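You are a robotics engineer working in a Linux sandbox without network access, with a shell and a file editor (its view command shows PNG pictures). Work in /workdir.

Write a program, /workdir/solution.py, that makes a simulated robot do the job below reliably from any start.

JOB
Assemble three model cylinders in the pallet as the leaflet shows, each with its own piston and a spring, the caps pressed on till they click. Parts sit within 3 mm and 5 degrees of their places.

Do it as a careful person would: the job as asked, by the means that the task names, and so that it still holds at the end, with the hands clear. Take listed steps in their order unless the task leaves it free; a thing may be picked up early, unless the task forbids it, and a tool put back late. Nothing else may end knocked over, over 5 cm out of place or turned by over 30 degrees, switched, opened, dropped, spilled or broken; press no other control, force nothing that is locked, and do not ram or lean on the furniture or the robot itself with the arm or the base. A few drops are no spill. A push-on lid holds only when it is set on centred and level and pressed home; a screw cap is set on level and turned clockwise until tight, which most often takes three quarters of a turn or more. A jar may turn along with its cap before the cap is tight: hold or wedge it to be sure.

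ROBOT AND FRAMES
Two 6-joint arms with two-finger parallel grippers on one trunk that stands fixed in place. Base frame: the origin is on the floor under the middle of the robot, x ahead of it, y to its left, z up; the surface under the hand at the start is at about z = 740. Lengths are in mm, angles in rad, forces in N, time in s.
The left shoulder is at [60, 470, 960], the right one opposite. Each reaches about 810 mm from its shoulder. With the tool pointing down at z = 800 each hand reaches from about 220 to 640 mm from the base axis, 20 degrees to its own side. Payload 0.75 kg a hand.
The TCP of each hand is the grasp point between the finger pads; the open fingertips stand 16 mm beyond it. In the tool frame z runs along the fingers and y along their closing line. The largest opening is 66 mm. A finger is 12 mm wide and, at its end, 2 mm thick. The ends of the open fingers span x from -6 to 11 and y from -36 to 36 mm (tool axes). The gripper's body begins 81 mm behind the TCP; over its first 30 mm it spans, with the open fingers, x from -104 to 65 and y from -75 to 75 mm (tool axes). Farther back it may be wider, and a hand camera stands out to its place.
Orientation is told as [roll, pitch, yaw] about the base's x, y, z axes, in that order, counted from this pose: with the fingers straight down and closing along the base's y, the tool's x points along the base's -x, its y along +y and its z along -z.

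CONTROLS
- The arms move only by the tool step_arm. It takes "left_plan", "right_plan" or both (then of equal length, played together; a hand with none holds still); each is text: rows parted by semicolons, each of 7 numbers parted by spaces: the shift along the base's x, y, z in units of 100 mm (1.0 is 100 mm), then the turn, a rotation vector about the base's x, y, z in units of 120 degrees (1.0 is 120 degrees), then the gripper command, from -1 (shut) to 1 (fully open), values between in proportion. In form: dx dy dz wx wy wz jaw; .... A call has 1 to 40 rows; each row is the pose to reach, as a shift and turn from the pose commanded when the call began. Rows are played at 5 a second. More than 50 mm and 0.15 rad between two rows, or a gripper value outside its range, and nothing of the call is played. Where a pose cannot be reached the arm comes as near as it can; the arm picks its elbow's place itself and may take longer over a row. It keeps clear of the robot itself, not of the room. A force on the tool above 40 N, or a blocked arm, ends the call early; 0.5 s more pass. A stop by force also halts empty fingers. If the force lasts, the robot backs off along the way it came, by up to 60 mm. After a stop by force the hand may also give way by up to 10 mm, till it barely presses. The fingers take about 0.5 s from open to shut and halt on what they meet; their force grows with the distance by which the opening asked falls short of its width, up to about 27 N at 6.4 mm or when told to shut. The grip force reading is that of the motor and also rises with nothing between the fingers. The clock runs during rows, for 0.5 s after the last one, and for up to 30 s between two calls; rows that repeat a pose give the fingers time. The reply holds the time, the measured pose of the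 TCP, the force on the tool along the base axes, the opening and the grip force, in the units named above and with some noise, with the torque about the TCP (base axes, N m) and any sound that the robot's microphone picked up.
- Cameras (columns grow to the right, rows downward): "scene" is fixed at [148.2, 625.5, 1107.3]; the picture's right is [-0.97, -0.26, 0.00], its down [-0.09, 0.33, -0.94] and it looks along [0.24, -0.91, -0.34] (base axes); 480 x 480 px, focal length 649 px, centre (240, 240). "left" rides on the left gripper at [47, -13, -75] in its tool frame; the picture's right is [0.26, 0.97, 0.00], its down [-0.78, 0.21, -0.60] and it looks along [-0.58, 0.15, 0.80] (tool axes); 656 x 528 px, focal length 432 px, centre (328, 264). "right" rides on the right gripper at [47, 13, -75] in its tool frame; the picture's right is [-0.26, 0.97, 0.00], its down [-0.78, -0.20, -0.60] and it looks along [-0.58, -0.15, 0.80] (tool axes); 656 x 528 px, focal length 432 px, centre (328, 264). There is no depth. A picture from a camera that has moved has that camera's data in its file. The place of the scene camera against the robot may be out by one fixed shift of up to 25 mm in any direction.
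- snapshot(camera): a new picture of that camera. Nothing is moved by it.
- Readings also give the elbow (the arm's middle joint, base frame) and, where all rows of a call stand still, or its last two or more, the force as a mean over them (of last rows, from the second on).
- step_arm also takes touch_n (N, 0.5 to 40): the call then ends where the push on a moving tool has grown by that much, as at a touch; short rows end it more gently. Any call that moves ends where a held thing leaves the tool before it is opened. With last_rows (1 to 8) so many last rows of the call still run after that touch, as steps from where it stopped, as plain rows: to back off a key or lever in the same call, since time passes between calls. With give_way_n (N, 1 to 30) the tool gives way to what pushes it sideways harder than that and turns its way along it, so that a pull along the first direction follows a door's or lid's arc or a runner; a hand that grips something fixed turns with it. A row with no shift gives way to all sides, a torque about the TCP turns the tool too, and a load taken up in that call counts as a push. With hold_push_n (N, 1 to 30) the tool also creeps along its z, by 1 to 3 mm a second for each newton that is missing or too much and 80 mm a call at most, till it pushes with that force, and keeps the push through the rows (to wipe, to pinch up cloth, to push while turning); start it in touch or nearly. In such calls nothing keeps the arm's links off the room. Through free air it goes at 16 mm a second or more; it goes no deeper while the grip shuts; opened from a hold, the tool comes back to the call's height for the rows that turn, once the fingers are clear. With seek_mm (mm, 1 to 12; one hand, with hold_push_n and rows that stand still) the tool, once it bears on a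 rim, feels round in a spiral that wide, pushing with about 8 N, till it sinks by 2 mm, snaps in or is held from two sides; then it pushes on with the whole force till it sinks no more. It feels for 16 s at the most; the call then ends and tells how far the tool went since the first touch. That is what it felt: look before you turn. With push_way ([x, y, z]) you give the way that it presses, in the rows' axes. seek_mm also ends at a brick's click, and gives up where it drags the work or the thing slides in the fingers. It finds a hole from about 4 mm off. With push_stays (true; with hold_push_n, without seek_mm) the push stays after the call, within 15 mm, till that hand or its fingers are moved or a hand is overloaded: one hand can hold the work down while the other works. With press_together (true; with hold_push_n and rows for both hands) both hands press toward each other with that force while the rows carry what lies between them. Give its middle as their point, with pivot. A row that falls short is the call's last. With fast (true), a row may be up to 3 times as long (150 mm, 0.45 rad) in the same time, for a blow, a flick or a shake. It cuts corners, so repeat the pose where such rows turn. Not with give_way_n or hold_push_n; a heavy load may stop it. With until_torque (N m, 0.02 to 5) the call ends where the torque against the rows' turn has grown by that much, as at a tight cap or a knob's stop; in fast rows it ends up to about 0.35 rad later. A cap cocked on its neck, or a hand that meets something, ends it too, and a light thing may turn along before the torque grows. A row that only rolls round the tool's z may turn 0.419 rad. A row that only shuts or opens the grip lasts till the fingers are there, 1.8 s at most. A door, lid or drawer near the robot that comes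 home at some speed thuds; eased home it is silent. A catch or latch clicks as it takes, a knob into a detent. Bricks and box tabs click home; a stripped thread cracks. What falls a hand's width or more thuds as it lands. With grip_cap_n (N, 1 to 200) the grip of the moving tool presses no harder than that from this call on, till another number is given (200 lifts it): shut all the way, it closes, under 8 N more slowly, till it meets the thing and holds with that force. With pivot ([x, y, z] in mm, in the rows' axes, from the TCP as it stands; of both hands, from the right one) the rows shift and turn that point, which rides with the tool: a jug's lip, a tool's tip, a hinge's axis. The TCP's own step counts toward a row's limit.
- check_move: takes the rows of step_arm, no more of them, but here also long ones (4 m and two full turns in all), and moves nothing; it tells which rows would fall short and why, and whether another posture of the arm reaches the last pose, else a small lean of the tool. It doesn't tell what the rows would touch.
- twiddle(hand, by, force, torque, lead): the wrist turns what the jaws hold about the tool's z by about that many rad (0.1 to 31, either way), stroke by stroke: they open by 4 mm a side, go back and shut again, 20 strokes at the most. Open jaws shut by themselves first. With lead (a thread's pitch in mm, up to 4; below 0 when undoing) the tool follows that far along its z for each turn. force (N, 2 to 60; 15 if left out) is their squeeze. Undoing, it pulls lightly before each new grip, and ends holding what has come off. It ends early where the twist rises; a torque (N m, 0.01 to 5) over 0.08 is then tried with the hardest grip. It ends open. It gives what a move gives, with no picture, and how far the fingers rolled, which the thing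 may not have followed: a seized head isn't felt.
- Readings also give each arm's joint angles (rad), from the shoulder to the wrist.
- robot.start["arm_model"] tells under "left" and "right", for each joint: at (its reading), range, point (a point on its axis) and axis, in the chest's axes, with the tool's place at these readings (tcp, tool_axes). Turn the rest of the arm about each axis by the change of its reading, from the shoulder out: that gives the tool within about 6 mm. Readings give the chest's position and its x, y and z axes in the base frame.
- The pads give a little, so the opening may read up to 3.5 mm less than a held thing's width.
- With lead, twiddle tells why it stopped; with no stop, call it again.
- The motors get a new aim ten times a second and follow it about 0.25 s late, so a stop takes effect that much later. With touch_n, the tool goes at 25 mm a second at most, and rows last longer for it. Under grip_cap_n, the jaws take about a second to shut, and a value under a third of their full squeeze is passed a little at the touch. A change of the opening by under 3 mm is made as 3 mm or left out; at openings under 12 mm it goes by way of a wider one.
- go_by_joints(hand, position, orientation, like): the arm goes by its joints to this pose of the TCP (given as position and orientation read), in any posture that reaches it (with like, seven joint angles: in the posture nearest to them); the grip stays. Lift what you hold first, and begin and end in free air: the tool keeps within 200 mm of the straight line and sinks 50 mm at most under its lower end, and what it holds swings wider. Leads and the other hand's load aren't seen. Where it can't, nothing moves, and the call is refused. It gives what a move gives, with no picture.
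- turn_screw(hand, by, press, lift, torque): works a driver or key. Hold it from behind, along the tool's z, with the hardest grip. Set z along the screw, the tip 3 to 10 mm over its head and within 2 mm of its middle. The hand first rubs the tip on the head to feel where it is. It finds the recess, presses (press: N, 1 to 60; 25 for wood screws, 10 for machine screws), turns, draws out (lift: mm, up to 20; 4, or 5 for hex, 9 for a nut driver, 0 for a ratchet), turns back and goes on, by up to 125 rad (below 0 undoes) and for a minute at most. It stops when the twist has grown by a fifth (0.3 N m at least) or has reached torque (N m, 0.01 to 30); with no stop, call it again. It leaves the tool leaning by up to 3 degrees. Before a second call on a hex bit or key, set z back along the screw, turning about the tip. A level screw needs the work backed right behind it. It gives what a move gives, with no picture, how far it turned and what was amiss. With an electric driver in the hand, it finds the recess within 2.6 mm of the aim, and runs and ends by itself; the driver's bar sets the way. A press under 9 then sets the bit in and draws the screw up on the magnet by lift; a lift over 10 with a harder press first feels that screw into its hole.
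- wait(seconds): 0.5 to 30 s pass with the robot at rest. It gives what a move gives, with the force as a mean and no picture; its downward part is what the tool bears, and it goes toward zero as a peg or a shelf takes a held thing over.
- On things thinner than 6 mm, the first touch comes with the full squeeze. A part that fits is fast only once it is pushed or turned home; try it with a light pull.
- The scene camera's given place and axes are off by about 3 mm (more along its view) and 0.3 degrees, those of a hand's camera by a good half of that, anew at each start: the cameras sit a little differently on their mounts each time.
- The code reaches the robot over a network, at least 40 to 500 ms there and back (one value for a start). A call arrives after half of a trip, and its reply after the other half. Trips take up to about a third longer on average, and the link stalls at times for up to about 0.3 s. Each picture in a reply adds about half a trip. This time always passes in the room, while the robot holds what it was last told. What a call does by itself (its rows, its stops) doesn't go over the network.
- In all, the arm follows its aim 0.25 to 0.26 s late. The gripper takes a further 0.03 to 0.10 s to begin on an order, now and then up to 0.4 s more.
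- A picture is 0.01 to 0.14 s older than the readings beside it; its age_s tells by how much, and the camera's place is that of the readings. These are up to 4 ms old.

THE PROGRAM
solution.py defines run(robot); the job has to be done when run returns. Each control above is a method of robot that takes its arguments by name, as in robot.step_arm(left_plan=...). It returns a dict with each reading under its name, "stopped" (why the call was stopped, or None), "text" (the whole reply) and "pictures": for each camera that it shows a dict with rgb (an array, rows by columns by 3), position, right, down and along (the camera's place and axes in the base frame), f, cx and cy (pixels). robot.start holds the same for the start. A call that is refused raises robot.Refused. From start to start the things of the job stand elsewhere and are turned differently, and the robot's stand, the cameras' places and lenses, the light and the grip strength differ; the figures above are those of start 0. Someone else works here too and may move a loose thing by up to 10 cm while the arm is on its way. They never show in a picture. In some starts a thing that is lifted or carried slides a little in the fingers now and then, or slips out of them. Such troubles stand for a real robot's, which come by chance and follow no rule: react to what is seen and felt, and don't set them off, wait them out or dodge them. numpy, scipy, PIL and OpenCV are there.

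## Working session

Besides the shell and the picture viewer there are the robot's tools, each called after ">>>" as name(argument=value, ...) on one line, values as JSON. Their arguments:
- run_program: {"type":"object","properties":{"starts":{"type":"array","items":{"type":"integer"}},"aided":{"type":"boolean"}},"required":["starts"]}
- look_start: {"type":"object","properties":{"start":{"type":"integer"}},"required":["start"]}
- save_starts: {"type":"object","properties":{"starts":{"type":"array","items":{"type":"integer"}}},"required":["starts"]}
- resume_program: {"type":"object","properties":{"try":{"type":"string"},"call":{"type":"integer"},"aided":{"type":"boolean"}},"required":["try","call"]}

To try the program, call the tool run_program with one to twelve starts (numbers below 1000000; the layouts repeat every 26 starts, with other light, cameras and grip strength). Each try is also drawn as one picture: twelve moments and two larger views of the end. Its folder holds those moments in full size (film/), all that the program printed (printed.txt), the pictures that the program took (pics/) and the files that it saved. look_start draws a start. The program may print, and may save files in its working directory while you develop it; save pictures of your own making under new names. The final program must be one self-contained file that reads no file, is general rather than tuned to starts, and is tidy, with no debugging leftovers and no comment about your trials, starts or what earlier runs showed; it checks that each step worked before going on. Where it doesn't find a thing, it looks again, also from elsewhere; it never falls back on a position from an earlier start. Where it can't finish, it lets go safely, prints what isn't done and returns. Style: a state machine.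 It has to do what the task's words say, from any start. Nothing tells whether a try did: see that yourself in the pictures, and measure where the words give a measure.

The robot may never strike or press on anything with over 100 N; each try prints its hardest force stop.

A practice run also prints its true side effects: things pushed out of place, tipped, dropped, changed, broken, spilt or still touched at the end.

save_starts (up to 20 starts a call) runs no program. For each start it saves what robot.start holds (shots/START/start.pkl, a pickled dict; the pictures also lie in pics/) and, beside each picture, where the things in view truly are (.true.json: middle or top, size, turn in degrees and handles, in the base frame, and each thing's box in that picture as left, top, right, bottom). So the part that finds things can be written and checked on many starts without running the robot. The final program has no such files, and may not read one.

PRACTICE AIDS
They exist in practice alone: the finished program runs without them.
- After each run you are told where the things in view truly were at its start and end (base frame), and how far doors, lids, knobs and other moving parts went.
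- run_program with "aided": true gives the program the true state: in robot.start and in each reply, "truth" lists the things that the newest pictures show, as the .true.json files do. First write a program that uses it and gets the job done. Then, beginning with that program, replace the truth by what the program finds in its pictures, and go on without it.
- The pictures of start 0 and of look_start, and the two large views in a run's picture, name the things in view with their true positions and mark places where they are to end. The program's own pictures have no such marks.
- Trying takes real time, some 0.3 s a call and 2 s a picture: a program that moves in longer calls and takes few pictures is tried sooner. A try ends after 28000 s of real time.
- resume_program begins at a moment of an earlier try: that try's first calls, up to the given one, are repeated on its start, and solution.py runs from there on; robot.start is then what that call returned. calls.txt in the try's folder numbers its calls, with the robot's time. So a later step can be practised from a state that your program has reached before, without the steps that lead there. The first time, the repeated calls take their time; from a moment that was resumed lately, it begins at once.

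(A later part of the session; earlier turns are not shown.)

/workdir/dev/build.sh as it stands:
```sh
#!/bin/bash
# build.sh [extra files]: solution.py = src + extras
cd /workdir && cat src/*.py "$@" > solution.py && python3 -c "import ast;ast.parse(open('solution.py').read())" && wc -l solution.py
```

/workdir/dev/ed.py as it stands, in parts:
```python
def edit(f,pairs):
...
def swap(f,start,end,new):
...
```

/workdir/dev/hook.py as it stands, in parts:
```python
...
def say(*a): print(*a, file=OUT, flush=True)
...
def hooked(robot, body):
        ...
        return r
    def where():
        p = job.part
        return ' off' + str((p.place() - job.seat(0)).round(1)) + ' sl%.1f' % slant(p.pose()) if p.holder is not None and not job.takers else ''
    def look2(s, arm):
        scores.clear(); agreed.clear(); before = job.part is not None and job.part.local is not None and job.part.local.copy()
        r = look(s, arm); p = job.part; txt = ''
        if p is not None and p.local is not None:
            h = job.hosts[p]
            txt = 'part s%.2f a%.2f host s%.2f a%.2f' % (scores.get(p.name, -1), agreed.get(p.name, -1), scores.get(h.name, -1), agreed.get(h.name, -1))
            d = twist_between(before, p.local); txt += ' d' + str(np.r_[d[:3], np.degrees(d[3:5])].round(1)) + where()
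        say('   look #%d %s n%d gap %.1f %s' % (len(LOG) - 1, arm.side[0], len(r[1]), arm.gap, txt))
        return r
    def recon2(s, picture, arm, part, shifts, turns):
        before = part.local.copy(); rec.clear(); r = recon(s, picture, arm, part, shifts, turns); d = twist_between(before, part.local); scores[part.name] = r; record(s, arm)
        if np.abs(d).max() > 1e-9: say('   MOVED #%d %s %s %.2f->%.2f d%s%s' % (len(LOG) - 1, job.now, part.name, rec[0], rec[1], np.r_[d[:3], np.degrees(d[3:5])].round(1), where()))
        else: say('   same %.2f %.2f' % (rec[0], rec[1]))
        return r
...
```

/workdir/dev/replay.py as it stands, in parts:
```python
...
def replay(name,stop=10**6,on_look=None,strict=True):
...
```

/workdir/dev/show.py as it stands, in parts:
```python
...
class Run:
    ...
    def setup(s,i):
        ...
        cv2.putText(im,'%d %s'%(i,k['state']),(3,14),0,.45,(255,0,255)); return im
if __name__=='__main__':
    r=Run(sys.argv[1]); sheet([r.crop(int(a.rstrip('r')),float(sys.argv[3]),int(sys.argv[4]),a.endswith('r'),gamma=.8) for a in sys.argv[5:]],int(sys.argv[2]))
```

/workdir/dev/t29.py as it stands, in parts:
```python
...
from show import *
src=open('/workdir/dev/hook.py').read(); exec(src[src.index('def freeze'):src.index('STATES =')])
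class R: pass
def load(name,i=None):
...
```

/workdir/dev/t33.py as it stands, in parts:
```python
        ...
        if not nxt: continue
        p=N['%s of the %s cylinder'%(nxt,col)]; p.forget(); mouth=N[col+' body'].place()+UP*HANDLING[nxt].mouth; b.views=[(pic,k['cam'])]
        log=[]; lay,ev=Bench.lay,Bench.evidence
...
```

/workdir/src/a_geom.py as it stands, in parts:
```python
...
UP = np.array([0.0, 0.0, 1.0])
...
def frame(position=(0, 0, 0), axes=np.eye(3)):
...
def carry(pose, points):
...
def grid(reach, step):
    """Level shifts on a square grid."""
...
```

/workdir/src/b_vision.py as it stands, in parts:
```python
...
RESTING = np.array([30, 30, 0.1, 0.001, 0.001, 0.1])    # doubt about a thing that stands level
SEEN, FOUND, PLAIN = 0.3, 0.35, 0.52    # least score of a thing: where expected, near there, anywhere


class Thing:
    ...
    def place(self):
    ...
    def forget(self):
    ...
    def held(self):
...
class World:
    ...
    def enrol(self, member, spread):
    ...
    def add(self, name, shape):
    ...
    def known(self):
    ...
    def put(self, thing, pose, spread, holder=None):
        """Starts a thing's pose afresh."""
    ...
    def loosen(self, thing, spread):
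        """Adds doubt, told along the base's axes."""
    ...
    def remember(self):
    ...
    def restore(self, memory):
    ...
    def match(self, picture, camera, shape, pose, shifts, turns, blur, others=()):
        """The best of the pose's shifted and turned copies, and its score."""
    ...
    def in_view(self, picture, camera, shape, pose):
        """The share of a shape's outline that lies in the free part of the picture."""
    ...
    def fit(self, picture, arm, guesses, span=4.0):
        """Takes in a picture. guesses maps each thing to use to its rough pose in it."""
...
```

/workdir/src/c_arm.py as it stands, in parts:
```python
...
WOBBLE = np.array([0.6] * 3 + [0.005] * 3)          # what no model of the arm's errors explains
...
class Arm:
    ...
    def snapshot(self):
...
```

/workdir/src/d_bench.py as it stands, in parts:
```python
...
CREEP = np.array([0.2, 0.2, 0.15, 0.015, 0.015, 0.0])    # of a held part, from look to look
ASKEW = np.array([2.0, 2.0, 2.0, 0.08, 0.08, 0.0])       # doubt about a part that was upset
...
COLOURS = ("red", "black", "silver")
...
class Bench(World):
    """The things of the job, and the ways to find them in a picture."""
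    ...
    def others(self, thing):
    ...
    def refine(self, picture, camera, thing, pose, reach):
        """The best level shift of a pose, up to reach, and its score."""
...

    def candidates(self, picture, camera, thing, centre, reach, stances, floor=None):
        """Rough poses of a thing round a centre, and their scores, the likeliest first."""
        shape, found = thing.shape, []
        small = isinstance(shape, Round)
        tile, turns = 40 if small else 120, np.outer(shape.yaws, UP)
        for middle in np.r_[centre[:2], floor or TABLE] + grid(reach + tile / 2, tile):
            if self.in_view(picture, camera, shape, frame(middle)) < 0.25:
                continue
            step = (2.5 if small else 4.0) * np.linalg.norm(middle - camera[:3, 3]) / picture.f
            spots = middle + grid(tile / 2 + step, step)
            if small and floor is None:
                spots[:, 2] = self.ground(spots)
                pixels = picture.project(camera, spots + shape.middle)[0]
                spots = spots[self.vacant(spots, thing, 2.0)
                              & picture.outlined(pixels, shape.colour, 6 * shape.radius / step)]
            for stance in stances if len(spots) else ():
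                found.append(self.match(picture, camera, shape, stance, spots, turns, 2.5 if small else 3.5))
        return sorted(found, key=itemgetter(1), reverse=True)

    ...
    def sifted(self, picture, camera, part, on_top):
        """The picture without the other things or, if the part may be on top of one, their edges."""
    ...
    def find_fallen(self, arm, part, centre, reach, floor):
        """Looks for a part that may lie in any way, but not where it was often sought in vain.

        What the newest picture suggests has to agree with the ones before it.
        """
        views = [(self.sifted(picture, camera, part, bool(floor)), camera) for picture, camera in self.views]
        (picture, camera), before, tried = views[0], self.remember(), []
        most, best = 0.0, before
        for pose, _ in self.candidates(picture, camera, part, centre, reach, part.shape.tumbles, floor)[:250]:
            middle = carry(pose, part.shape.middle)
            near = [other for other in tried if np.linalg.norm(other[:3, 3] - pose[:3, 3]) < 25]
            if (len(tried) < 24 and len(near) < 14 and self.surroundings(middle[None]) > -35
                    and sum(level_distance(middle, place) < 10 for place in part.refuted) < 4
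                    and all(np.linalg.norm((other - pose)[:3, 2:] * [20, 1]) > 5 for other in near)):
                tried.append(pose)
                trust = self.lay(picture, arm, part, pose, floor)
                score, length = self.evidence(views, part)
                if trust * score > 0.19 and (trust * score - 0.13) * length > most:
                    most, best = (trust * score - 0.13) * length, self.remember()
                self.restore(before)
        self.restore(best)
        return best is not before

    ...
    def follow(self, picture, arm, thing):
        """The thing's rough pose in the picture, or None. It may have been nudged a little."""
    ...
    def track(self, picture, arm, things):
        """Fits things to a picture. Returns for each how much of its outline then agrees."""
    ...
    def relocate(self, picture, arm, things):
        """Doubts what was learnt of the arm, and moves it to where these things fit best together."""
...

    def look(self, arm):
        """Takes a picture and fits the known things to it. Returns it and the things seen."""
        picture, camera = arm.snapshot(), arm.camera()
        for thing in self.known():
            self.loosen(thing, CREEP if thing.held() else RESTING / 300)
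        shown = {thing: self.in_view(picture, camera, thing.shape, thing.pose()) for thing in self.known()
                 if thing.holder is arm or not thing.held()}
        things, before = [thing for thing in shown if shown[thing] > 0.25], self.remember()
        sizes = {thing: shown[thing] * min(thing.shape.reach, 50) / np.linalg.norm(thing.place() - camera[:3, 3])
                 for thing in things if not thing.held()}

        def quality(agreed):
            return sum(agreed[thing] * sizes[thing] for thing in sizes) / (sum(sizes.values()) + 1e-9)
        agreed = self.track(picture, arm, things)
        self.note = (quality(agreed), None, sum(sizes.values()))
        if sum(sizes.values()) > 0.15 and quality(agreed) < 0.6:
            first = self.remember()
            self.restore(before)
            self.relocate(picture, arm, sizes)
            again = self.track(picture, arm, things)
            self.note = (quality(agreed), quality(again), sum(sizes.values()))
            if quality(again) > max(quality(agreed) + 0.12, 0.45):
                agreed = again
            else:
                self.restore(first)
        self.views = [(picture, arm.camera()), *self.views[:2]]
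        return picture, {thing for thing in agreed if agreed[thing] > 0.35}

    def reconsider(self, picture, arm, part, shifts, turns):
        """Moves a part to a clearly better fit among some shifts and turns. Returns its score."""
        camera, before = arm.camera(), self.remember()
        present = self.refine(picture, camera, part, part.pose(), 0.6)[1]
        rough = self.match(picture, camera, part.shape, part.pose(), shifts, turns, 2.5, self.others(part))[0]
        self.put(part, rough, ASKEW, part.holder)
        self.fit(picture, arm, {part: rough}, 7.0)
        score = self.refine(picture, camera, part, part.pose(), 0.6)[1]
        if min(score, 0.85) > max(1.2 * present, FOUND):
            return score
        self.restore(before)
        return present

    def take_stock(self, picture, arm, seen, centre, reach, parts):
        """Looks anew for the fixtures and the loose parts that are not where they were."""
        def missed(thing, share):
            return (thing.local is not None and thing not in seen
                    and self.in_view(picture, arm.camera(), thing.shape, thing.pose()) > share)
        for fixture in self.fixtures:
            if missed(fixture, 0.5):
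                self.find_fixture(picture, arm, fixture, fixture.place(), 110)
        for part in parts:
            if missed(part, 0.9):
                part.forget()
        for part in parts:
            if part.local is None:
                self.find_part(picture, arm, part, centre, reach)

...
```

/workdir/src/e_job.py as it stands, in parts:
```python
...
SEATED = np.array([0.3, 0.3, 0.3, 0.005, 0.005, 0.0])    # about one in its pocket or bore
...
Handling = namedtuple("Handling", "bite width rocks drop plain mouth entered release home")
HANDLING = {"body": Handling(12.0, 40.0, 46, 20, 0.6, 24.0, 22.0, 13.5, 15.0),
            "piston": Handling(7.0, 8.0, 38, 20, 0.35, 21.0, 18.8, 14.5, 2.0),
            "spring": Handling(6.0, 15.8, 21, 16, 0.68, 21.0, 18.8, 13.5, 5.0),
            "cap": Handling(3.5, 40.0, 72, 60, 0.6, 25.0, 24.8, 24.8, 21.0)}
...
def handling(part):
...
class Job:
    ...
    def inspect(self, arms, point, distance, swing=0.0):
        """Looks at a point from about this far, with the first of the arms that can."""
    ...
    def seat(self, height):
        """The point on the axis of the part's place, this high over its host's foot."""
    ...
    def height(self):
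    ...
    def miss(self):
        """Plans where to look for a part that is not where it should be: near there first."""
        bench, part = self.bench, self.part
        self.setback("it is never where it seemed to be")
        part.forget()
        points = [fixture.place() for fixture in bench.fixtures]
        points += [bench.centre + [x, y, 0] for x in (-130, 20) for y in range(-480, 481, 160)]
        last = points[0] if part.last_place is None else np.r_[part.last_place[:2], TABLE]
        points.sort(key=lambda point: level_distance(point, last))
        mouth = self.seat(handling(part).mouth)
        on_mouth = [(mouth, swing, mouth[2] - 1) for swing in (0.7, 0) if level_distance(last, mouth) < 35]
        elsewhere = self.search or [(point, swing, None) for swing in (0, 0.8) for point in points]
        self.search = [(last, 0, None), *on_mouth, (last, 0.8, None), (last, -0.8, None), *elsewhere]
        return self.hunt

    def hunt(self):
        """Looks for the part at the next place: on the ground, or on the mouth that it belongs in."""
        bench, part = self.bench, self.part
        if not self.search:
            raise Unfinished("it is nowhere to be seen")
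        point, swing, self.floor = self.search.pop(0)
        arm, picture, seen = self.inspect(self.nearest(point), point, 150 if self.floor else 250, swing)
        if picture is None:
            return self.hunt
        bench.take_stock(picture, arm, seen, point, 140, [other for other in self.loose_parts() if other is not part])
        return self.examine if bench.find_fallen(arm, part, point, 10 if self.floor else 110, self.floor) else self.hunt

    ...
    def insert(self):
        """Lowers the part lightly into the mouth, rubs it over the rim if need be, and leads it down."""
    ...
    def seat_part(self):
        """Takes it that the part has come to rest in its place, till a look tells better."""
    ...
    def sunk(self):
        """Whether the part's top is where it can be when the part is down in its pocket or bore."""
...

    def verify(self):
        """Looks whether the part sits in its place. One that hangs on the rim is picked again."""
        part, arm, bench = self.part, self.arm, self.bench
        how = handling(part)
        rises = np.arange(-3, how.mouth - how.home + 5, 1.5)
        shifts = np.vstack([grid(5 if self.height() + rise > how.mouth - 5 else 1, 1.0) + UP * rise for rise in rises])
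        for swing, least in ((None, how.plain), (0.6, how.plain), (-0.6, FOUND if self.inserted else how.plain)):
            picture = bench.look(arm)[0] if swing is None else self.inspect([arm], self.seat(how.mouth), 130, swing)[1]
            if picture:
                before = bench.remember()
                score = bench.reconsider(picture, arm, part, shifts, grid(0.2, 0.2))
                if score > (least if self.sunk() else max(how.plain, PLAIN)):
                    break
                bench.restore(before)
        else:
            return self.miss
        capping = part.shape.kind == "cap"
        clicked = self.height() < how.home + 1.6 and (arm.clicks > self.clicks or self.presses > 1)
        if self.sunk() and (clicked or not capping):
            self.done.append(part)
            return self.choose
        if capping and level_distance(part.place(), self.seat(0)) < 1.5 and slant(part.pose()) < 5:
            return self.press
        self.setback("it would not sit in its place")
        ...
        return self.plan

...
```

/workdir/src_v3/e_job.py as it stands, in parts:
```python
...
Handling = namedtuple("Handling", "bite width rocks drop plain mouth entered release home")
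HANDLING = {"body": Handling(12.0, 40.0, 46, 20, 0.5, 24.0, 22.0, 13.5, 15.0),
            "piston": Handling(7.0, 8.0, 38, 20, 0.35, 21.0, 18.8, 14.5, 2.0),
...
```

```bash
cd /workdir && cat > dev/t43.py <<'E'
"""verify statistics: home/alternative scores, plain and sifted; true, empty, and perched (align looks)"""
from show import *
import collections
class FakeArm:
    def __init__(s,b,k): s.slot=b.enrol(s,WOBBLE*.3); s.cam=k['cam']; s.tool=k['tool']
    def camera(s): return s.cam
    def pose(s): return s.tool
    def correct(s,c): pass
    def sensitivity(s,size): return np.zeros((6,size))
def cases(name):
    r=Run(name); seen=set()
    for i,k in sorted(r.looks.items()):
        if k['state'] not in('verify','align') or k['part'] not in k['poses']: continue
        col=[c for c in COLOURS if c in k['part']][0]; kind=k['part'].split()[0] if 'of' in k['part'] else 'body'
        if kind in('body','cap') and k['state']=='align': continue
        todo=[(k['part'],'perched')] if k['state']=='align' else [(k['part'],'true')]+([('%s of the %s cylinder'%({'body':'piston','piston':'spring'}[kind],col),'empty')] if kind in('body','piston') else [])
        for pname,what in todo:
            if what=='perched' and pname in seen: continue
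            if what=='perched': seen.add(pname)
            k,b,pic=r.setup(i); N={x.name:x for x in b.things}; part=N[pname]; host=N[col+' body']; how=HANDLING[part.shape.kind]
            for t in b.known(): b.put(t,t.pose(),np.zeros(6))
            arm=FakeArm(b,k)
            if part.shape.kind in('piston','spring'): b.put(part,frame(host.place()+UP*how.home),SEATED,host)
            else: b.put(part,part.pose(),SEATED)
            g=b.follow(pic,arm,part)
            if g is not None: b.fit(pic,arm,{part:g},5.0)
            yield r,i,what,b,pic,arm,part,host
if __name__=='__main__':
    res=[]
    for name in sys.argv[2:]:
        for r,i,what,b,pic,arm,part,host in cases(name):
            how=HANDLING[part.shape.kind]; cam=arm.camera(); foot=part.place()-UP*how.home
            rises=np.arange(-3,how.mouth-how.home+5,1.5); shifts=np.vstack([grid(5 if how.home+x>how.mouth-5 else 1,1.0)+UP*x for x in rises])
            sif=b.sifted(pic,cam,part,True); row=[b.refine(p,cam,part,part.pose(),.6)[1] for p in(pic,sif)]; before=b.remember()
            for p in(pic,sif):
                rough=b.match(p,cam,part.shape,part.pose(),shifts,grid(.2,.2),2.5,b.others(part))[0]; b.put(part,rough,ASKEW,part.holder); b.fit(pic,arm,{part:rough},7.0)
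                row+=[b.refine(q,cam,part,part.pose(),.6)[1] for q in(pic,sif)]+[(carry(part.pose(),UP*part.shape.height)-foot)[2]-how.home-part.shape.height]; b.restore(before)
            res.append((name,i,what,part.shape.kind,part.shape.colour,host.shape.colour,row))
    pickle.dump(res,open(sys.argv[1],'wb'))
E
ls runs | tr '\n' ' '; (time python3 dev/t43.py /tmp/va.pkl 022_start25 022_start333 022_start42 022_start46 019_start17 019_start18 017_start6 012_start14) 2>&1 | grep real & python3 dev/t43.py /tmp/vb.pkl 022_start127 022_start230 022_start436 022_start539 019_start19 012_start21 015_start1 010_start5; wait
```

```text
002_start1 004_start9 005_start9 006_start9 007_start9 008_start9 009_start10 009_start3 009_start9 010_start10 010_start14 010_start5 011_start10 011_start14 011_start21 011_start3 012_start10 012_start14 012_start2 012_start21 013_start12 013_start7 014_start0 014_start1 015_start1 016_start11 016_start4 017_start6 018_start13 018_start8 019_start15 019_start16 019_start17 019_start18 019_start19 019_start20 020_start22 020_start23 021_start23 021_start24 022_start127 022_start230 022_start25 022_start333 022_start42 022_start436 022_start46 022_start539 real	4m33.591s
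```

```bash
cd /workdir && python3 - <<'E'
import pickle,numpy as np
np.set_printoptions(suppress=True,precision=2,linewidth=200)
R=pickle.load(open('/tmp/va.pkl','rb'))+pickle.load(open('/tmp/vb.pkl','rb'))
def q(v): return np.percentile(v,[0,5,50,95,100]).round(2) if len(v) else None
for kind in('body','piston','spring','cap'):
  for what in('true','empty','perched'):
    A=np.array([r[6] for r in R if r[2]==what and r[3]==kind])
    if not len(A): continue
    print(kind,what,len(A),'home plain',q(A[:,0]),'sift',q(A[:,1]))
    up=A[:,4]>5; up2=A[:,7]>5
    print('    alt(plain search) up %d: plain'%up.sum(),q(A[up,2]),'sift',q(A[up,3]),'| alt(sift search) up %d: plain'%up2.sum(),q(A[up2,5]),'sift',q(A[up2,6]))
E
```

```text
body true 51 home plain [0.   0.57 0.76 0.89 0.9 ] sift [0.   0.35 0.57 0.69 0.72]
    alt(plain search) up 1: plain [0.19 0.19 0.19 0.19 0.19] sift [0.02 0.02 0.02 0.02 0.02] | alt(sift search) up 1: plain [0.18 0.18 0.18 0.18 0.18] sift [0.05 0.05 0.05 0.05 0.05]
piston true 52 home plain [0.   0.19 0.61 0.86 0.88] sift [0.   0.13 0.48 0.77 0.8 ]
    alt(plain search) up 44: plain [0.   0.02 0.51 0.83 0.86] sift [0.   0.   0.32 0.72 0.76] | alt(sift search) up 36: plain [0.01 0.28 0.5  0.8  0.86] sift [0.01 0.13 0.38 0.72 0.76]
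piston empty 51 home plain [0.   0.   0.   0.01 0.07] sift [0.   0.   0.   0.   0.04]
    alt(plain search) up 33: plain [0.   0.   0.15 0.46 0.51] sift [0.   0.   0.   0.07 0.11] | alt(sift search) up 29: plain [0.   0.   0.02 0.32 0.36] sift [0.   0.   0.03 0.11 0.15]
piston perched 48 home plain [0.   0.   0.   0.07 0.13] sift [0.   0.   0.   0.03 0.09]
    alt(plain search) up 48: plain [0.34 0.38 0.63 0.77 0.82] sift [0.09 0.23 0.44 0.59 0.61] | alt(sift search) up 48: plain [0.37 0.42 0.62 0.78 0.82] sift [0.25 0.28 0.44 0.58 0.6 ]
spring true 46 home plain [0.1  0.58 0.82 0.87 0.88] sift [0.   0.34 0.57 0.77 0.81]
    alt(plain search) up 45: plain [0.44 0.7  0.79 0.88 0.89] sift [0.1  0.27 0.46 0.64 0.69] | alt(sift search) up 22: plain [0.39 0.42 0.7  0.84 0.86] sift [0.18 0.29 0.54 0.79 0.81]
spring empty 52 home plain [0.   0.18 0.34 0.52 0.57] sift [0.   0.04 0.09 0.18 0.26]
    alt(plain search) up 31: plain [0.18 0.26 0.51 0.6  0.68] sift [0.   0.05 0.19 0.34 0.35] | alt(sift search) up 28: plain [0.   0.14 0.48 0.62 0.63] sift [0.   0.05 0.25 0.31 0.31]
spring perched 44 home plain [0.   0.07 0.33 0.44 0.46] sift [0.   0.   0.18 0.25 0.32]
    alt(plain search) up 44: plain [0.54 0.6  0.71 0.83 0.92] sift [0.32 0.34 0.51 0.63 0.73] | alt(sift search) up 44: plain [0.54 0.62 0.69 0.79 0.81] sift [0.35 0.48 0.57 0.64 0.67]
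cap true 88 home plain [0.85 0.87 0.89 0.91 0.91] sift [0.36 0.38 0.44 0.53 0.58]
    alt(plain search) up 0: plain None sift None | alt(sift search) up 0: plain None sift None
```

```bash
cd /workdir && python3 - <<'E'
import pickle,numpy as np
np.set_printoptions(suppress=True,precision=2,linewidth=200)
R=pickle.load(open('/tmp/va.pkl','rb'))+pickle.load(open('/tmp/vb.pkl','rb'))
print('cols: home plain,sift | plain search: plain,sift,dz | sift search: plain,sift,dz')
for kind,lim in(('body',.66),('piston',.47),('spring',.76)):
    for r in R:
        if r[3]==kind and r[2]=='true' and (r[6][0]<lim or r[6][6]>1.2*r[6][1] and r[6][7]>8): print(r[0],r[1],r[3:6],np.array(r[6]))
for kind in('piston','spring'):
    A=np.array([r[6] for r in R if r[2]=='true' and r[3]==kind and r[6][0]>.3]); up=A[:,7]>(15.5 if kind=='piston' else 11.5)
    print(kind,'true: sift alt on rim',np.sort(A[up,6]).round(2),'ratio',np.sort(A[up,6]/A[up,1]).round(2))
E
```

```text
cols: home plain,sift | plain search: plain,sift,dz | sift search: plain,sift,dz
022_start25 77 ('body', 'silver', 'silver') [ 0.65  0.42  0.64  0.42 -0.25  0.64  0.42 -0.25]
022_start46 71 ('body', 'silver', 'silver') [ 0.65  0.4   0.64  0.41 -0.15  0.65  0.4  -0.34]
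022_start127 105 ('body', 'silver', 'silver') [ 0.57  0.34  0.57  0.35  0.19  0.58  0.35 -0.02]
022_start127 107 ('body', 'silver', 'silver') [ 0.57  0.36  0.57  0.37 -0.    0.57  0.37 -0.  ]
022_start127 109 ('body', 'silver', 'silver') [0.51 0.32 0.51 0.32 0.17 0.51 0.33 0.34]
022_start436 63 ('body', 'silver', 'silver') [ 0.    0.    0.19  0.02 13.07  0.18  0.05 10.93]
022_start25 166 ('piston', 'black', 'silver') [ 0.34  0.23  0.47  0.13 17.54  0.44  0.13 19.51]
022_start25 168 ('piston', 'black', 'silver') [ 0.42  0.31  0.55  0.05 20.55  0.4   0.22  6.42]
022_start333 408 ('piston', 'black', 'silver') [ 0.44  0.36  0.47  0.24 10.1   0.44  0.25  9.57]
022_start42 170 ('piston', 'black', 'silver') [ 0.45  0.39  0.45  0.14 17.36  0.44  0.28  9.47]
019_start17 237 ('piston', 'black', 'silver') [ 0.45  0.4   0.49  0.01 17.99  0.29  0.14 11.76]
017_start6 140 ('piston', 'silver', 'black') [ 0.    0.    0.    0.   21.37  0.    0.   -0.02]
017_start6 142 ('piston', 'silver', 'black') [ 0.    0.    0.    0.   22.53  0.01  0.01 21.76]
017_start6 144 ('piston', 'silver', 'black') [ 0.    0.    0.    0.   23.32  0.    0.    0.08]
012_start21 307 ('piston', 'black', 'silver') [ 0.44  0.31  0.4   0.08 17.56  0.42  0.21  5.37]
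022_start46 240 ('spring', 'wire', 'black') [0.82 0.34 0.74 0.32 6.52 0.57 0.43 9.52]
019_start17 258 ('spring', 'wire', 'silver') [0.52 0.56 0.76 0.58 9.96 0.86 0.84 2.7 ]
019_start18 205 ('spring', 'wire', 'black') [ 0.84  0.4   0.85  0.42  0.77  0.63  0.51 10.31]
017_start6 258 ('spring', 'wire', 'silver') [ 0.4   0.21  0.53  0.16 15.43  0.39  0.28 11.31]
017_start6 366 ('spring', 'wire', 'red') [ 0.1   0.    0.44  0.1  18.53  0.41  0.18 19.56]
012_start14 462 ('spring', 'wire', 'black') [0.86 0.39 0.83 0.38 8.4  0.76 0.53 9.47]
022_start127 273 ('spring', 'wire', 'black') [0.85 0.41 0.83 0.4  5.13 0.68 0.53 8.19]
022_start436 234 ('spring', 'wire', 'black') [ 0.8   0.35  0.78  0.39  7.8   0.62  0.47 11.76]
022_start539 285 ('spring', 'wire', 'black') [0.79 0.4  0.78 0.38 7.18 0.68 0.52 8.94]
012_start21 413 ('spring', 'wire', 'black') [0.84 0.43 0.79 0.43 6.39 0.66 0.55 8.83]
010_start5 425 ('spring', 'wire', 'red') [0.76 0.49 0.75 0.45 6.23 0.69 0.56 3.32]
piston true: sift alt on rim [0.13 0.13] ratio [0.35 0.59]
spring true: sift alt on rim [0.47 0.5 ] ratio [1.15 1.32]
```

```bash
cd /workdir && python3 - <<'E'
import sys; sys.path.insert(0,'dev')
from ed import *
swap('e_job.py','    def verify(self):','''        capping = part.shape.kind == "cap"''','''    def sees_placed(self, picture, least):
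        """Whether the part shows in its place, with at least this score, or plainly on the rim."""
        part, arm, bench, how = self.part, self.arm, self.bench, handling(self.part)
        shifts = np.vstack([grid(5 if self.height() + rise > how.mouth - 5 else 1, 1.0) + UP * rise
                            for rise in np.arange(-3, how.mouth - how.home + 5, 1.5)])
        before, present = bench.remember(), bench.score(picture, arm, part)
        score = bench.reconsider(picture, arm, part, shifts, grid(0.2, 0.2))
        if self.sunk() and score > least:
            return True
        if (not self.sunk() and self.height() > how.home and score > max(how.plain, PLAIN)
                and bench.score(bench.sifted(picture, arm.camera(), part, True), arm, part) > NOVEL):
            return True
        bench.restore(before)
        return present > least

    def verify(self):
        """Looks whether the part sits in its place. One that hangs on the rim is picked again."""
        part, arm, bench = self.part, self.arm, self.bench
        how = handling(part)
        for swing, share in ((None, 1.0), (0.6, 1.0), (-0.6, 0.72 if self.inserted else 1.0)):
            picture = bench.look(arm)[0] if swing is None else self.inspect([arm], self.seat(how.mouth), 130, swing)[1]
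            if picture and self.sees_placed(picture, share * how.plain):
                break
        else:
            return self.miss
''')
edit('e_job.py',[('Handling(12.0, 40.0, 46, 20, 0.6,','Handling(12.0, 40.0, 46, 20, 0.5,'),('Handling(7.0, 8.0, 38, 20, 0.35,','Handling(7.0, 8.0, 38, 20, 0.25,'),
('''            return self.hunt
        bench.take_stock(''','''            return self.hunt
        if self.floor:
            self.arm = arm
            self.seat_part()
            if bench.score(picture, arm, part) > handling(part).plain:
                return self.verify
            part.forget()
        bench.take_stock('''),
('''"""Looks for the part at the next place: on the ground, or on the mouth that it belongs in."""''','''"""Looks for the part at the next place: on the ground, or in or on the mouth that is for it."""''')])
edit('d_bench.py',[('''    def candidates(self''','''    def score(self, picture, arm, thing):
        """How well a thing fits the arm's newest picture about where it is taken to be."""
        return self.refine(picture, arm.camera(), thing, thing.pose(), 0.6)[1]

    def candidates(self'''),
('''        present = self.refine(picture, camera, part, part.pose(), 0.6)[1]
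''','''        present = self.score(picture, arm, part)
'''),('''        score = self.refine(picture, camera, part, part.pose(), 0.6)[1]
''','''        score = self.score(picture, arm, part)
'''),('trust * score > 0.19 and','trust * score > NOVEL and')])
edit('b_vision.py',[('''near there, anywhere
''','''near there, anywhere
NOVEL = 0.19                            # and in a sifted picture
''')])
E
python3 dev/ev.py 022_start230 156 180 full | cut -c1-170; python3 dev/show.py 022_start230 5 28 300 159 162 164 167 176 159r 162r 164r 167r 176r
```

```text
look #157 r n1 gap 6.5 part s0.67 a0.69 host s-1.00 a-1.00 d[-1.   0.3  0.1 -0.2  0.3] off[-39.  309.7  14.5] sl0.2
same 0.67 0.77
bring #157 t=576
look #159 r n4 gap 6.5 part s0.65 a0.68 host s0.70 a0.76 d[ 0.1 -0.   0.  -0.4  0. ] off[-2.3 -1.  45.7] sl0.6
same 0.65 0.66
align #159 t=583
look #162 r n3 gap 6.5 part s0.53 a0.62 host s0.67 a0.77 d[ 0.   0.1 -0.  -0.4  0.1] off[-1.6 -0.1 25.8] sl0.4
MOVED #162 align piston silver 0.54->0.65 d[ 4.2  0.2 -1.9 -0.1 12.1] off[-5.3 -2.8 26.6] sl12.3
SETBACK #162 align piston silver: it could not be lined up
bring #162 t=592
look #164 r n6 gap 6.5 part s0.42 a0.37 host s0.63 a0.73 d[-0.  -0.1  0.   0.3 -0.4] off[ 0.6 -0.9 47.5] sl0.4
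MOVED #164 bring piston silver 0.41->0.61 d[ -4.7  -0.5   2.4   1.3 -16.5] off[ 5.7  0.7 47.5] sl16.4
align #164 t=596
look #167 r n3 gap 6.5 part s0.57 a0.71 host s0.69 a0.74 d[ 0.1  0.  -0.   0.1 -0.1] off[-0.8  0.7 26.1] sl0.5
same 0.57 0.69
look #169 r n3 gap 6.5 part s0.56 a0.68 host s0.71 a0.75 d[-0.  -0.1  0.   0.1 -0. ] off[ 0.6 -0.7 26.3] sl0.3
same 0.56 0.64
insert #169 t=614
glide #170 err [1.3 1.2 6. ] F11  off[ 1.4  1.4 21.9] sl0.5
ease #171 err [2.7 2.4 5.5] F6  off[ 1.   1.1 21.8] sl0.8
ease #172 err [1.3 1.  5.4] F10  off[ 1.4  1.3 21.8] sl0.6
SETBACK #172 insert piston silver: it would not go in
align #173 t=632
look #176 r n3 gap 6.5 part s0.54 a0.62 host s0.69 a0.71 d[ 0.1  0.1 -0.1 -0.2 -0.2] off[-0.1  0.5 25.9] sl0.5
MOVED #176 align piston silver 0.54->0.68 d[-0.4 -0.3  4.  -1.3  9.4] off[ 0.9  1.1 22.1] sl9.1
SETBACK #176 align piston silver: it could not be lined up
bring #176 t=640
look #178 r n6 gap 6.5 part s0.72 a0.62 host s0.69 a0.70 d[-0.  -0.  -0.  -0.2 -0.1] off[ 0.6 -0.7 47.9] sl0.3
same 0.72 0.72
align #178 t=643
```

```bash
cd /workdir && python3 dev/show.py 022_start230 5 24 300 159 162 169 176 178 159r 162r 169r 176r 178r; python3 dev/ev.py 022_start230 178 212 full | grep -v same | cut -c1-150
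```

```text
look #178 r n6 gap 6.5 part s0.72 a0.62 host s0.69 a0.70 d[-0.  -0.  -0.  -0.2 -0.1] off[ 0.6 -0.7 47.9] sl0.3
align #178 t=643
look #181 r n3 gap 6.5 part s0.64 a0.65 host s0.64 a0.71 d[-0.  -0.1  0.   0.  -0. ] off[-0.5 -0.9 25.4] sl0.3
insert #181 t=652
glide #182 err [1.2 0.4 3.2] F0  off[ 1.4  0.6 19. ] sl0.4
ease #183 err [1.3 0.6 0.3] F2  off[-0.5 -1.  16.6] sl0.3
ease #184 err [ 0.2 -0.4  0.3] F1  off[ 0.2 -0.4 14.7] sl0.1
release #184 t=668
verify #187 t=673
look #188 r n4 gap 65.8 part s0.45 a0.76 host s0.79 a0.63 d[-0.1 -0.1 -0.1  0.  -0. ] off[-0.1 -0.1  1.9] sl0.0
choose #188 t=673
plan #188 t=673 piston red
approach #188 t=673 left lean 15 open 20 aside None sl0
look #191 l n2 gap 66.0 part s0.79 a0.92 host s-1.00 a-1.00 d[ 0.2  0.   0.  -0.  -0. ]
pick #191 t=684
look #194 l n2 gap 20.0 part s0.74 a0.77 host s-1.00 a-1.00 d[-0.2  0.1 -0.   0.  -0. ]
ease #195 err [ 0.8  0.3 -0.6] F1
lift #198 t=716
look #200 l n2 gap 6.5 part s0.70 a0.70 host s-1.00 a-1.00 d[-0.7  0.2  0.1 -0.1 -0.4] off[-35.9 234.   15. ] sl0.7
bring #200 t=718
look #202 l n3 gap 6.5 part s0.72 a0.88 host s0.81 a0.71 d[-0.  -0.  -0.  -0.1 -0.5] off[ 1.6 -7.7 51.7] sl0.9
align #202 t=725
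look #205 l n3 gap 6.5 part s0.64 a0.85 host s0.80 a0.76 d[ 0.  -0.1 -0.  -0.  -0.3] off[-0.1 -0.5 26.5] sl0.7
insert #205 t=734
glide #206 err [-0.2 -1.5  4.9] F5  off[-0.1 -1.6 20.7] sl0.4
ease #207 err [ 0.  -2.4  4.1] F1  off[-1.2 -0.5 20.4] sl0.6
ease #208 err [ 1.5 -1.4  2.5] F2  off[ 1.7 -1.6 18.9] sl0.6
SETBACK #208 insert piston red: it would not go in
align #209 t=752
look #212 l n3 gap 6.5 part s0.61 a0.78 host s0.81 a0.78 d[-0.  -0.  -0.1  0.2 -0.3] off[-0.3  0.6 23.3] sl0.3
insert #212 t=760
```

View /tmp/v/m.png

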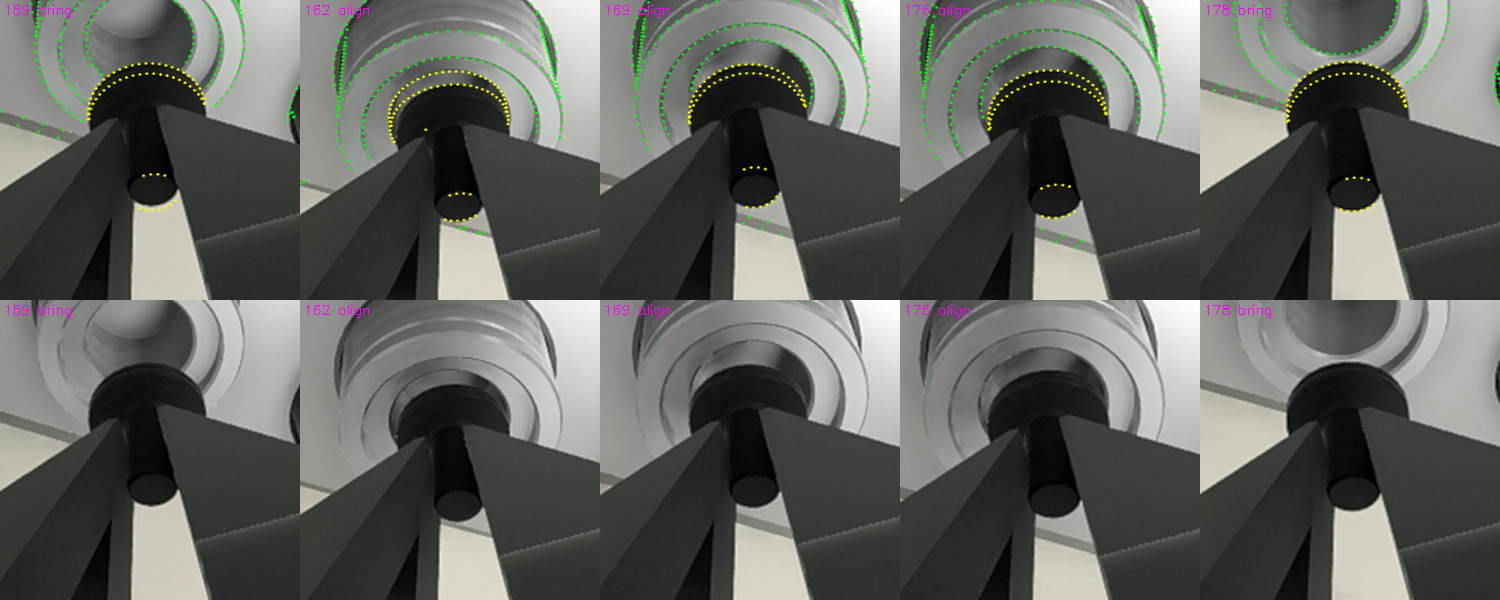

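```bash
cd /workdir && python3 - <<'E'
import sys; sys.path.insert(0,'dev')
from ed import *
swap('d_bench.py','    def reconsider(','    def take_stock(','''    def reconsider(self, picture, arm, part, shifts, turns):
        """Moves a part to a clearly better fit among some shifts and turns. Returns its score.

        The new fit must not owe its edges to other things.
        """
        camera, before = arm.camera(), self.remember()
        pictures = picture, self.sifted(picture, camera, part, True)
        present, present_own = (self.score(each, arm, part) for each in pictures)
        rough = self.match(picture, camera, part.shape, part.pose(), shifts, turns, 2.5, self.others(part))[0]
        self.put(part, rough, ASKEW, part.holder)
        self.fit(picture, arm, {part: rough}, 7.0)
        score, own = (self.score(each, arm, part) for each in pictures)
        if min(score, 0.85) > max(1.2 * present, FOUND) and own > max(present_own, NOVEL):
            return score
        self.restore(before)
        return present

''')
edit('e_job.py',[('''        if self.sunk() and score > least:
            return True
        if (not self.sunk() and self.height() > how.home and score > max(how.plain, PLAIN)
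                and bench.score(bench.sifted(picture, arm.camera(), part, True), arm, part) > NOVEL):
            return True
''','''        if score > least if self.sunk() else score > max(how.plain, PLAIN) and self.height() > how.home:
            return True
''')])
edit('/workdir/dev/hook.py',[("(job.now, part.name, rec[0], rec[1]" if False else "job.now, part.name, rec[0], rec[1],","job.now, part.name, rec[0], rec[2],"),("say('   same %.2f %.2f' % (rec[0], rec[1]))","say('   same %.2f %.2f (%.2f %.2f)' % (rec[0], rec[2], rec[1], rec[3]))"),
("""        say('   look #%d""","""        if len(tracks) > 1: txt += ' RELOC%s %.2f>%.2f' % ('*' if tracks[1] > max(tracks[0] + .12, .45) else '', *tracks)
        say('   look #%d"""),
("scores.clear(); agreed.clear();","scores.clear(); agreed.clear(); tracks.clear();"),
("    def where():","""    tracks = []; match = Bench.agreement
    def match2(s, *a):
        r = match(s, *a); tracks[:] = tracks + [r] if r not in tracks else tracks; return r
    Bench.agreement = match2
    def where():""")])
swap('d_bench.py','    def look(self, arm):','    def reconsider(','''    def agreement(self, agreed, sizes):
        return np.average([agreed[thing] for thing in sizes], weights=list(sizes.values()))

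    def look(self, arm):
        """Takes a picture and fits the known things to it. Returns it and the things seen."""
        picture, camera = arm.snapshot(), arm.camera()
        for thing in self.known():
            self.loosen(thing, CREEP if thing.held() else RESTING / 300)
        shown = {thing: self.in_view(picture, camera, thing.shape, thing.pose()) for thing in self.known()
                 if thing.holder is arm or not thing.held()}
        things, before = [thing for thing in shown if shown[thing] > 0.25], self.remember()
        sizes = {thing: shown[thing] * min(thing.shape.reach, 50) / np.linalg.norm(thing.place() - camera[:3, 3])
                 for thing in things if not thing.held()}
        agreed = self.track(picture, arm, things)
        if sum(sizes.values()) > 0.15 and self.agreement(agreed, sizes) < 0.6:
            first = self.remember()
            self.restore(before)
            self.relocate(picture, arm, sizes)
            again = self.track(picture, arm, things)
            if self.agreement(again, sizes) > max(self.agreement(agreed, sizes) + 0.12, 0.45):
                agreed = again
            else:
                self.restore(first)
        self.views = [(picture, arm.camera()), *self.views[:2]]
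        return picture, {thing for thing in agreed if agreed[thing] > 0.35}

''')
E
cat dev/ev.py; sed -n 1,200p runs/022_start539/log.txt | grep -n "set_down" ; python3 dev/ev.py 022_start539 44 70 full | cut -c1-150 | grep -v same
```

```text
import sys,re
run=sys.argv[1]; lo=int(sys.argv[2]) if len(sys.argv)>2 else 0; hi=int(sys.argv[3]) if len(sys.argv)>3 else 10**9
full=len(sys.argv)>4
n=0; cur=0
for l in open('/workdir/runs/%s/log.txt'%run):
    m=re.search(r'#(\d+)',l)
    if m: cur=int(m.group(1))
    if not lo<=cur<=hi: continue
    if not full and not re.search(r'DROP|FALLEN|SETBACK|MOVED|!! |^approach|^nudge|^set_down|  down |Traceback|Error',l): continue
    if 'never where' in l or "None snap" in l: continue
    if 'FALLEN' in l and 'False' in l and 'hunt' in l: n+=1; continue
    if l.count(';')>5: continue
    l=l.strip().replace(' of the','').replace(' cylinder','').replace('.0,',',').replace('.0]',']').replace('FALLEN','F').replace(', ',',')
    print(('(%d) '%n if n else '')+l[:150]); n=0
49:set_down #59 t=233 
162:set_down #172 t=656 
ease #44 err [-0.5  0.3  1. ] F3  off[-0.6  0.3 14.5] sl0.2
release #44 t=182
verify #47 t=188
look #48 l n4 gap 65.8 part s0.88 a0.85 host s0.78 a0.98 d[ 0.2 -0.2  0.1 -0.   0. ] off[ 0.2 -0.2 15.1] sl0.0
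choose #48 t=188
plan #48 t=188 silver body
approach #48 t=188 left lean 10 open 52 aside 2 sl0
look #50 l n5 gap 65.8 part s0.83 a0.85 host s-1.00 a-1.00 d[-0.5 -0.   0.  -0.  -0. ]
pick #50 t=195
look #53 l n3 gap 51.8 part s0.83 a0.81 host s-1.00 a-1.00 d[-0.  0.  0. -0. -0.]
ease #54 err [ 0.6  0.8 -0.2] F1
lift #57 t=231
look #59 l n3 gap 38.9 part s0.80 a0.82 host s-1.00 a-1.00 d[-0.2  0.   0.3 -0.  -0.1]
set_down #59 t=233
down 0.2s lam 10 tool 10 head -95 tilt 0 at [283.  -0. 740.] low 740
look #61 l n9 gap 38.9 part s0.68 a0.76 host s0.41 a0.76 d[-0.   0.1  0.1 -0.2  0. ]
down 0.2s lam 10 tool 10 head -95 tilt 0 at [283.  -0. 740.] low 740
ease #64 err [ 0.8 -1.4  0.4] F2
look #68 l n9 gap 65.8 part s0.61 a0.79 host s0.75 a0.87 d[ 0.   0.1 -0.  -0.  -0. ]
plan #68 t=263 silver body
approach #68 t=263 right lean 10 open 52 aside None sl0
```

```bash
cd /workdir && sed -i "s/DROP|FALLEN/RELOC\\\\*|DROP|FALLEN/" dev/ev.py && grep -n RELOC dev/ev.py | cut -c1-120 && dev/build.sh dev/hook.py && python3 - <<'E'
import sys; sys.path.insert(0,'dev')
from replay import *
def on(job,p,arm,pic,seen):
    if p.i>160: print(p.i,job.now,job.part.name,len(job.done))
print(replay('022_start25',176,on)[3])
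E
```

```text
9:    if not full and not re.search(r'RELOC\*|DROP|FALLEN|SETBACK|MOVED|!! |^approach|^nudge|^set_down|  down |Traceback
2175 solution.py
166 verify piston of the silver cylinder 4
diverged at 168
```

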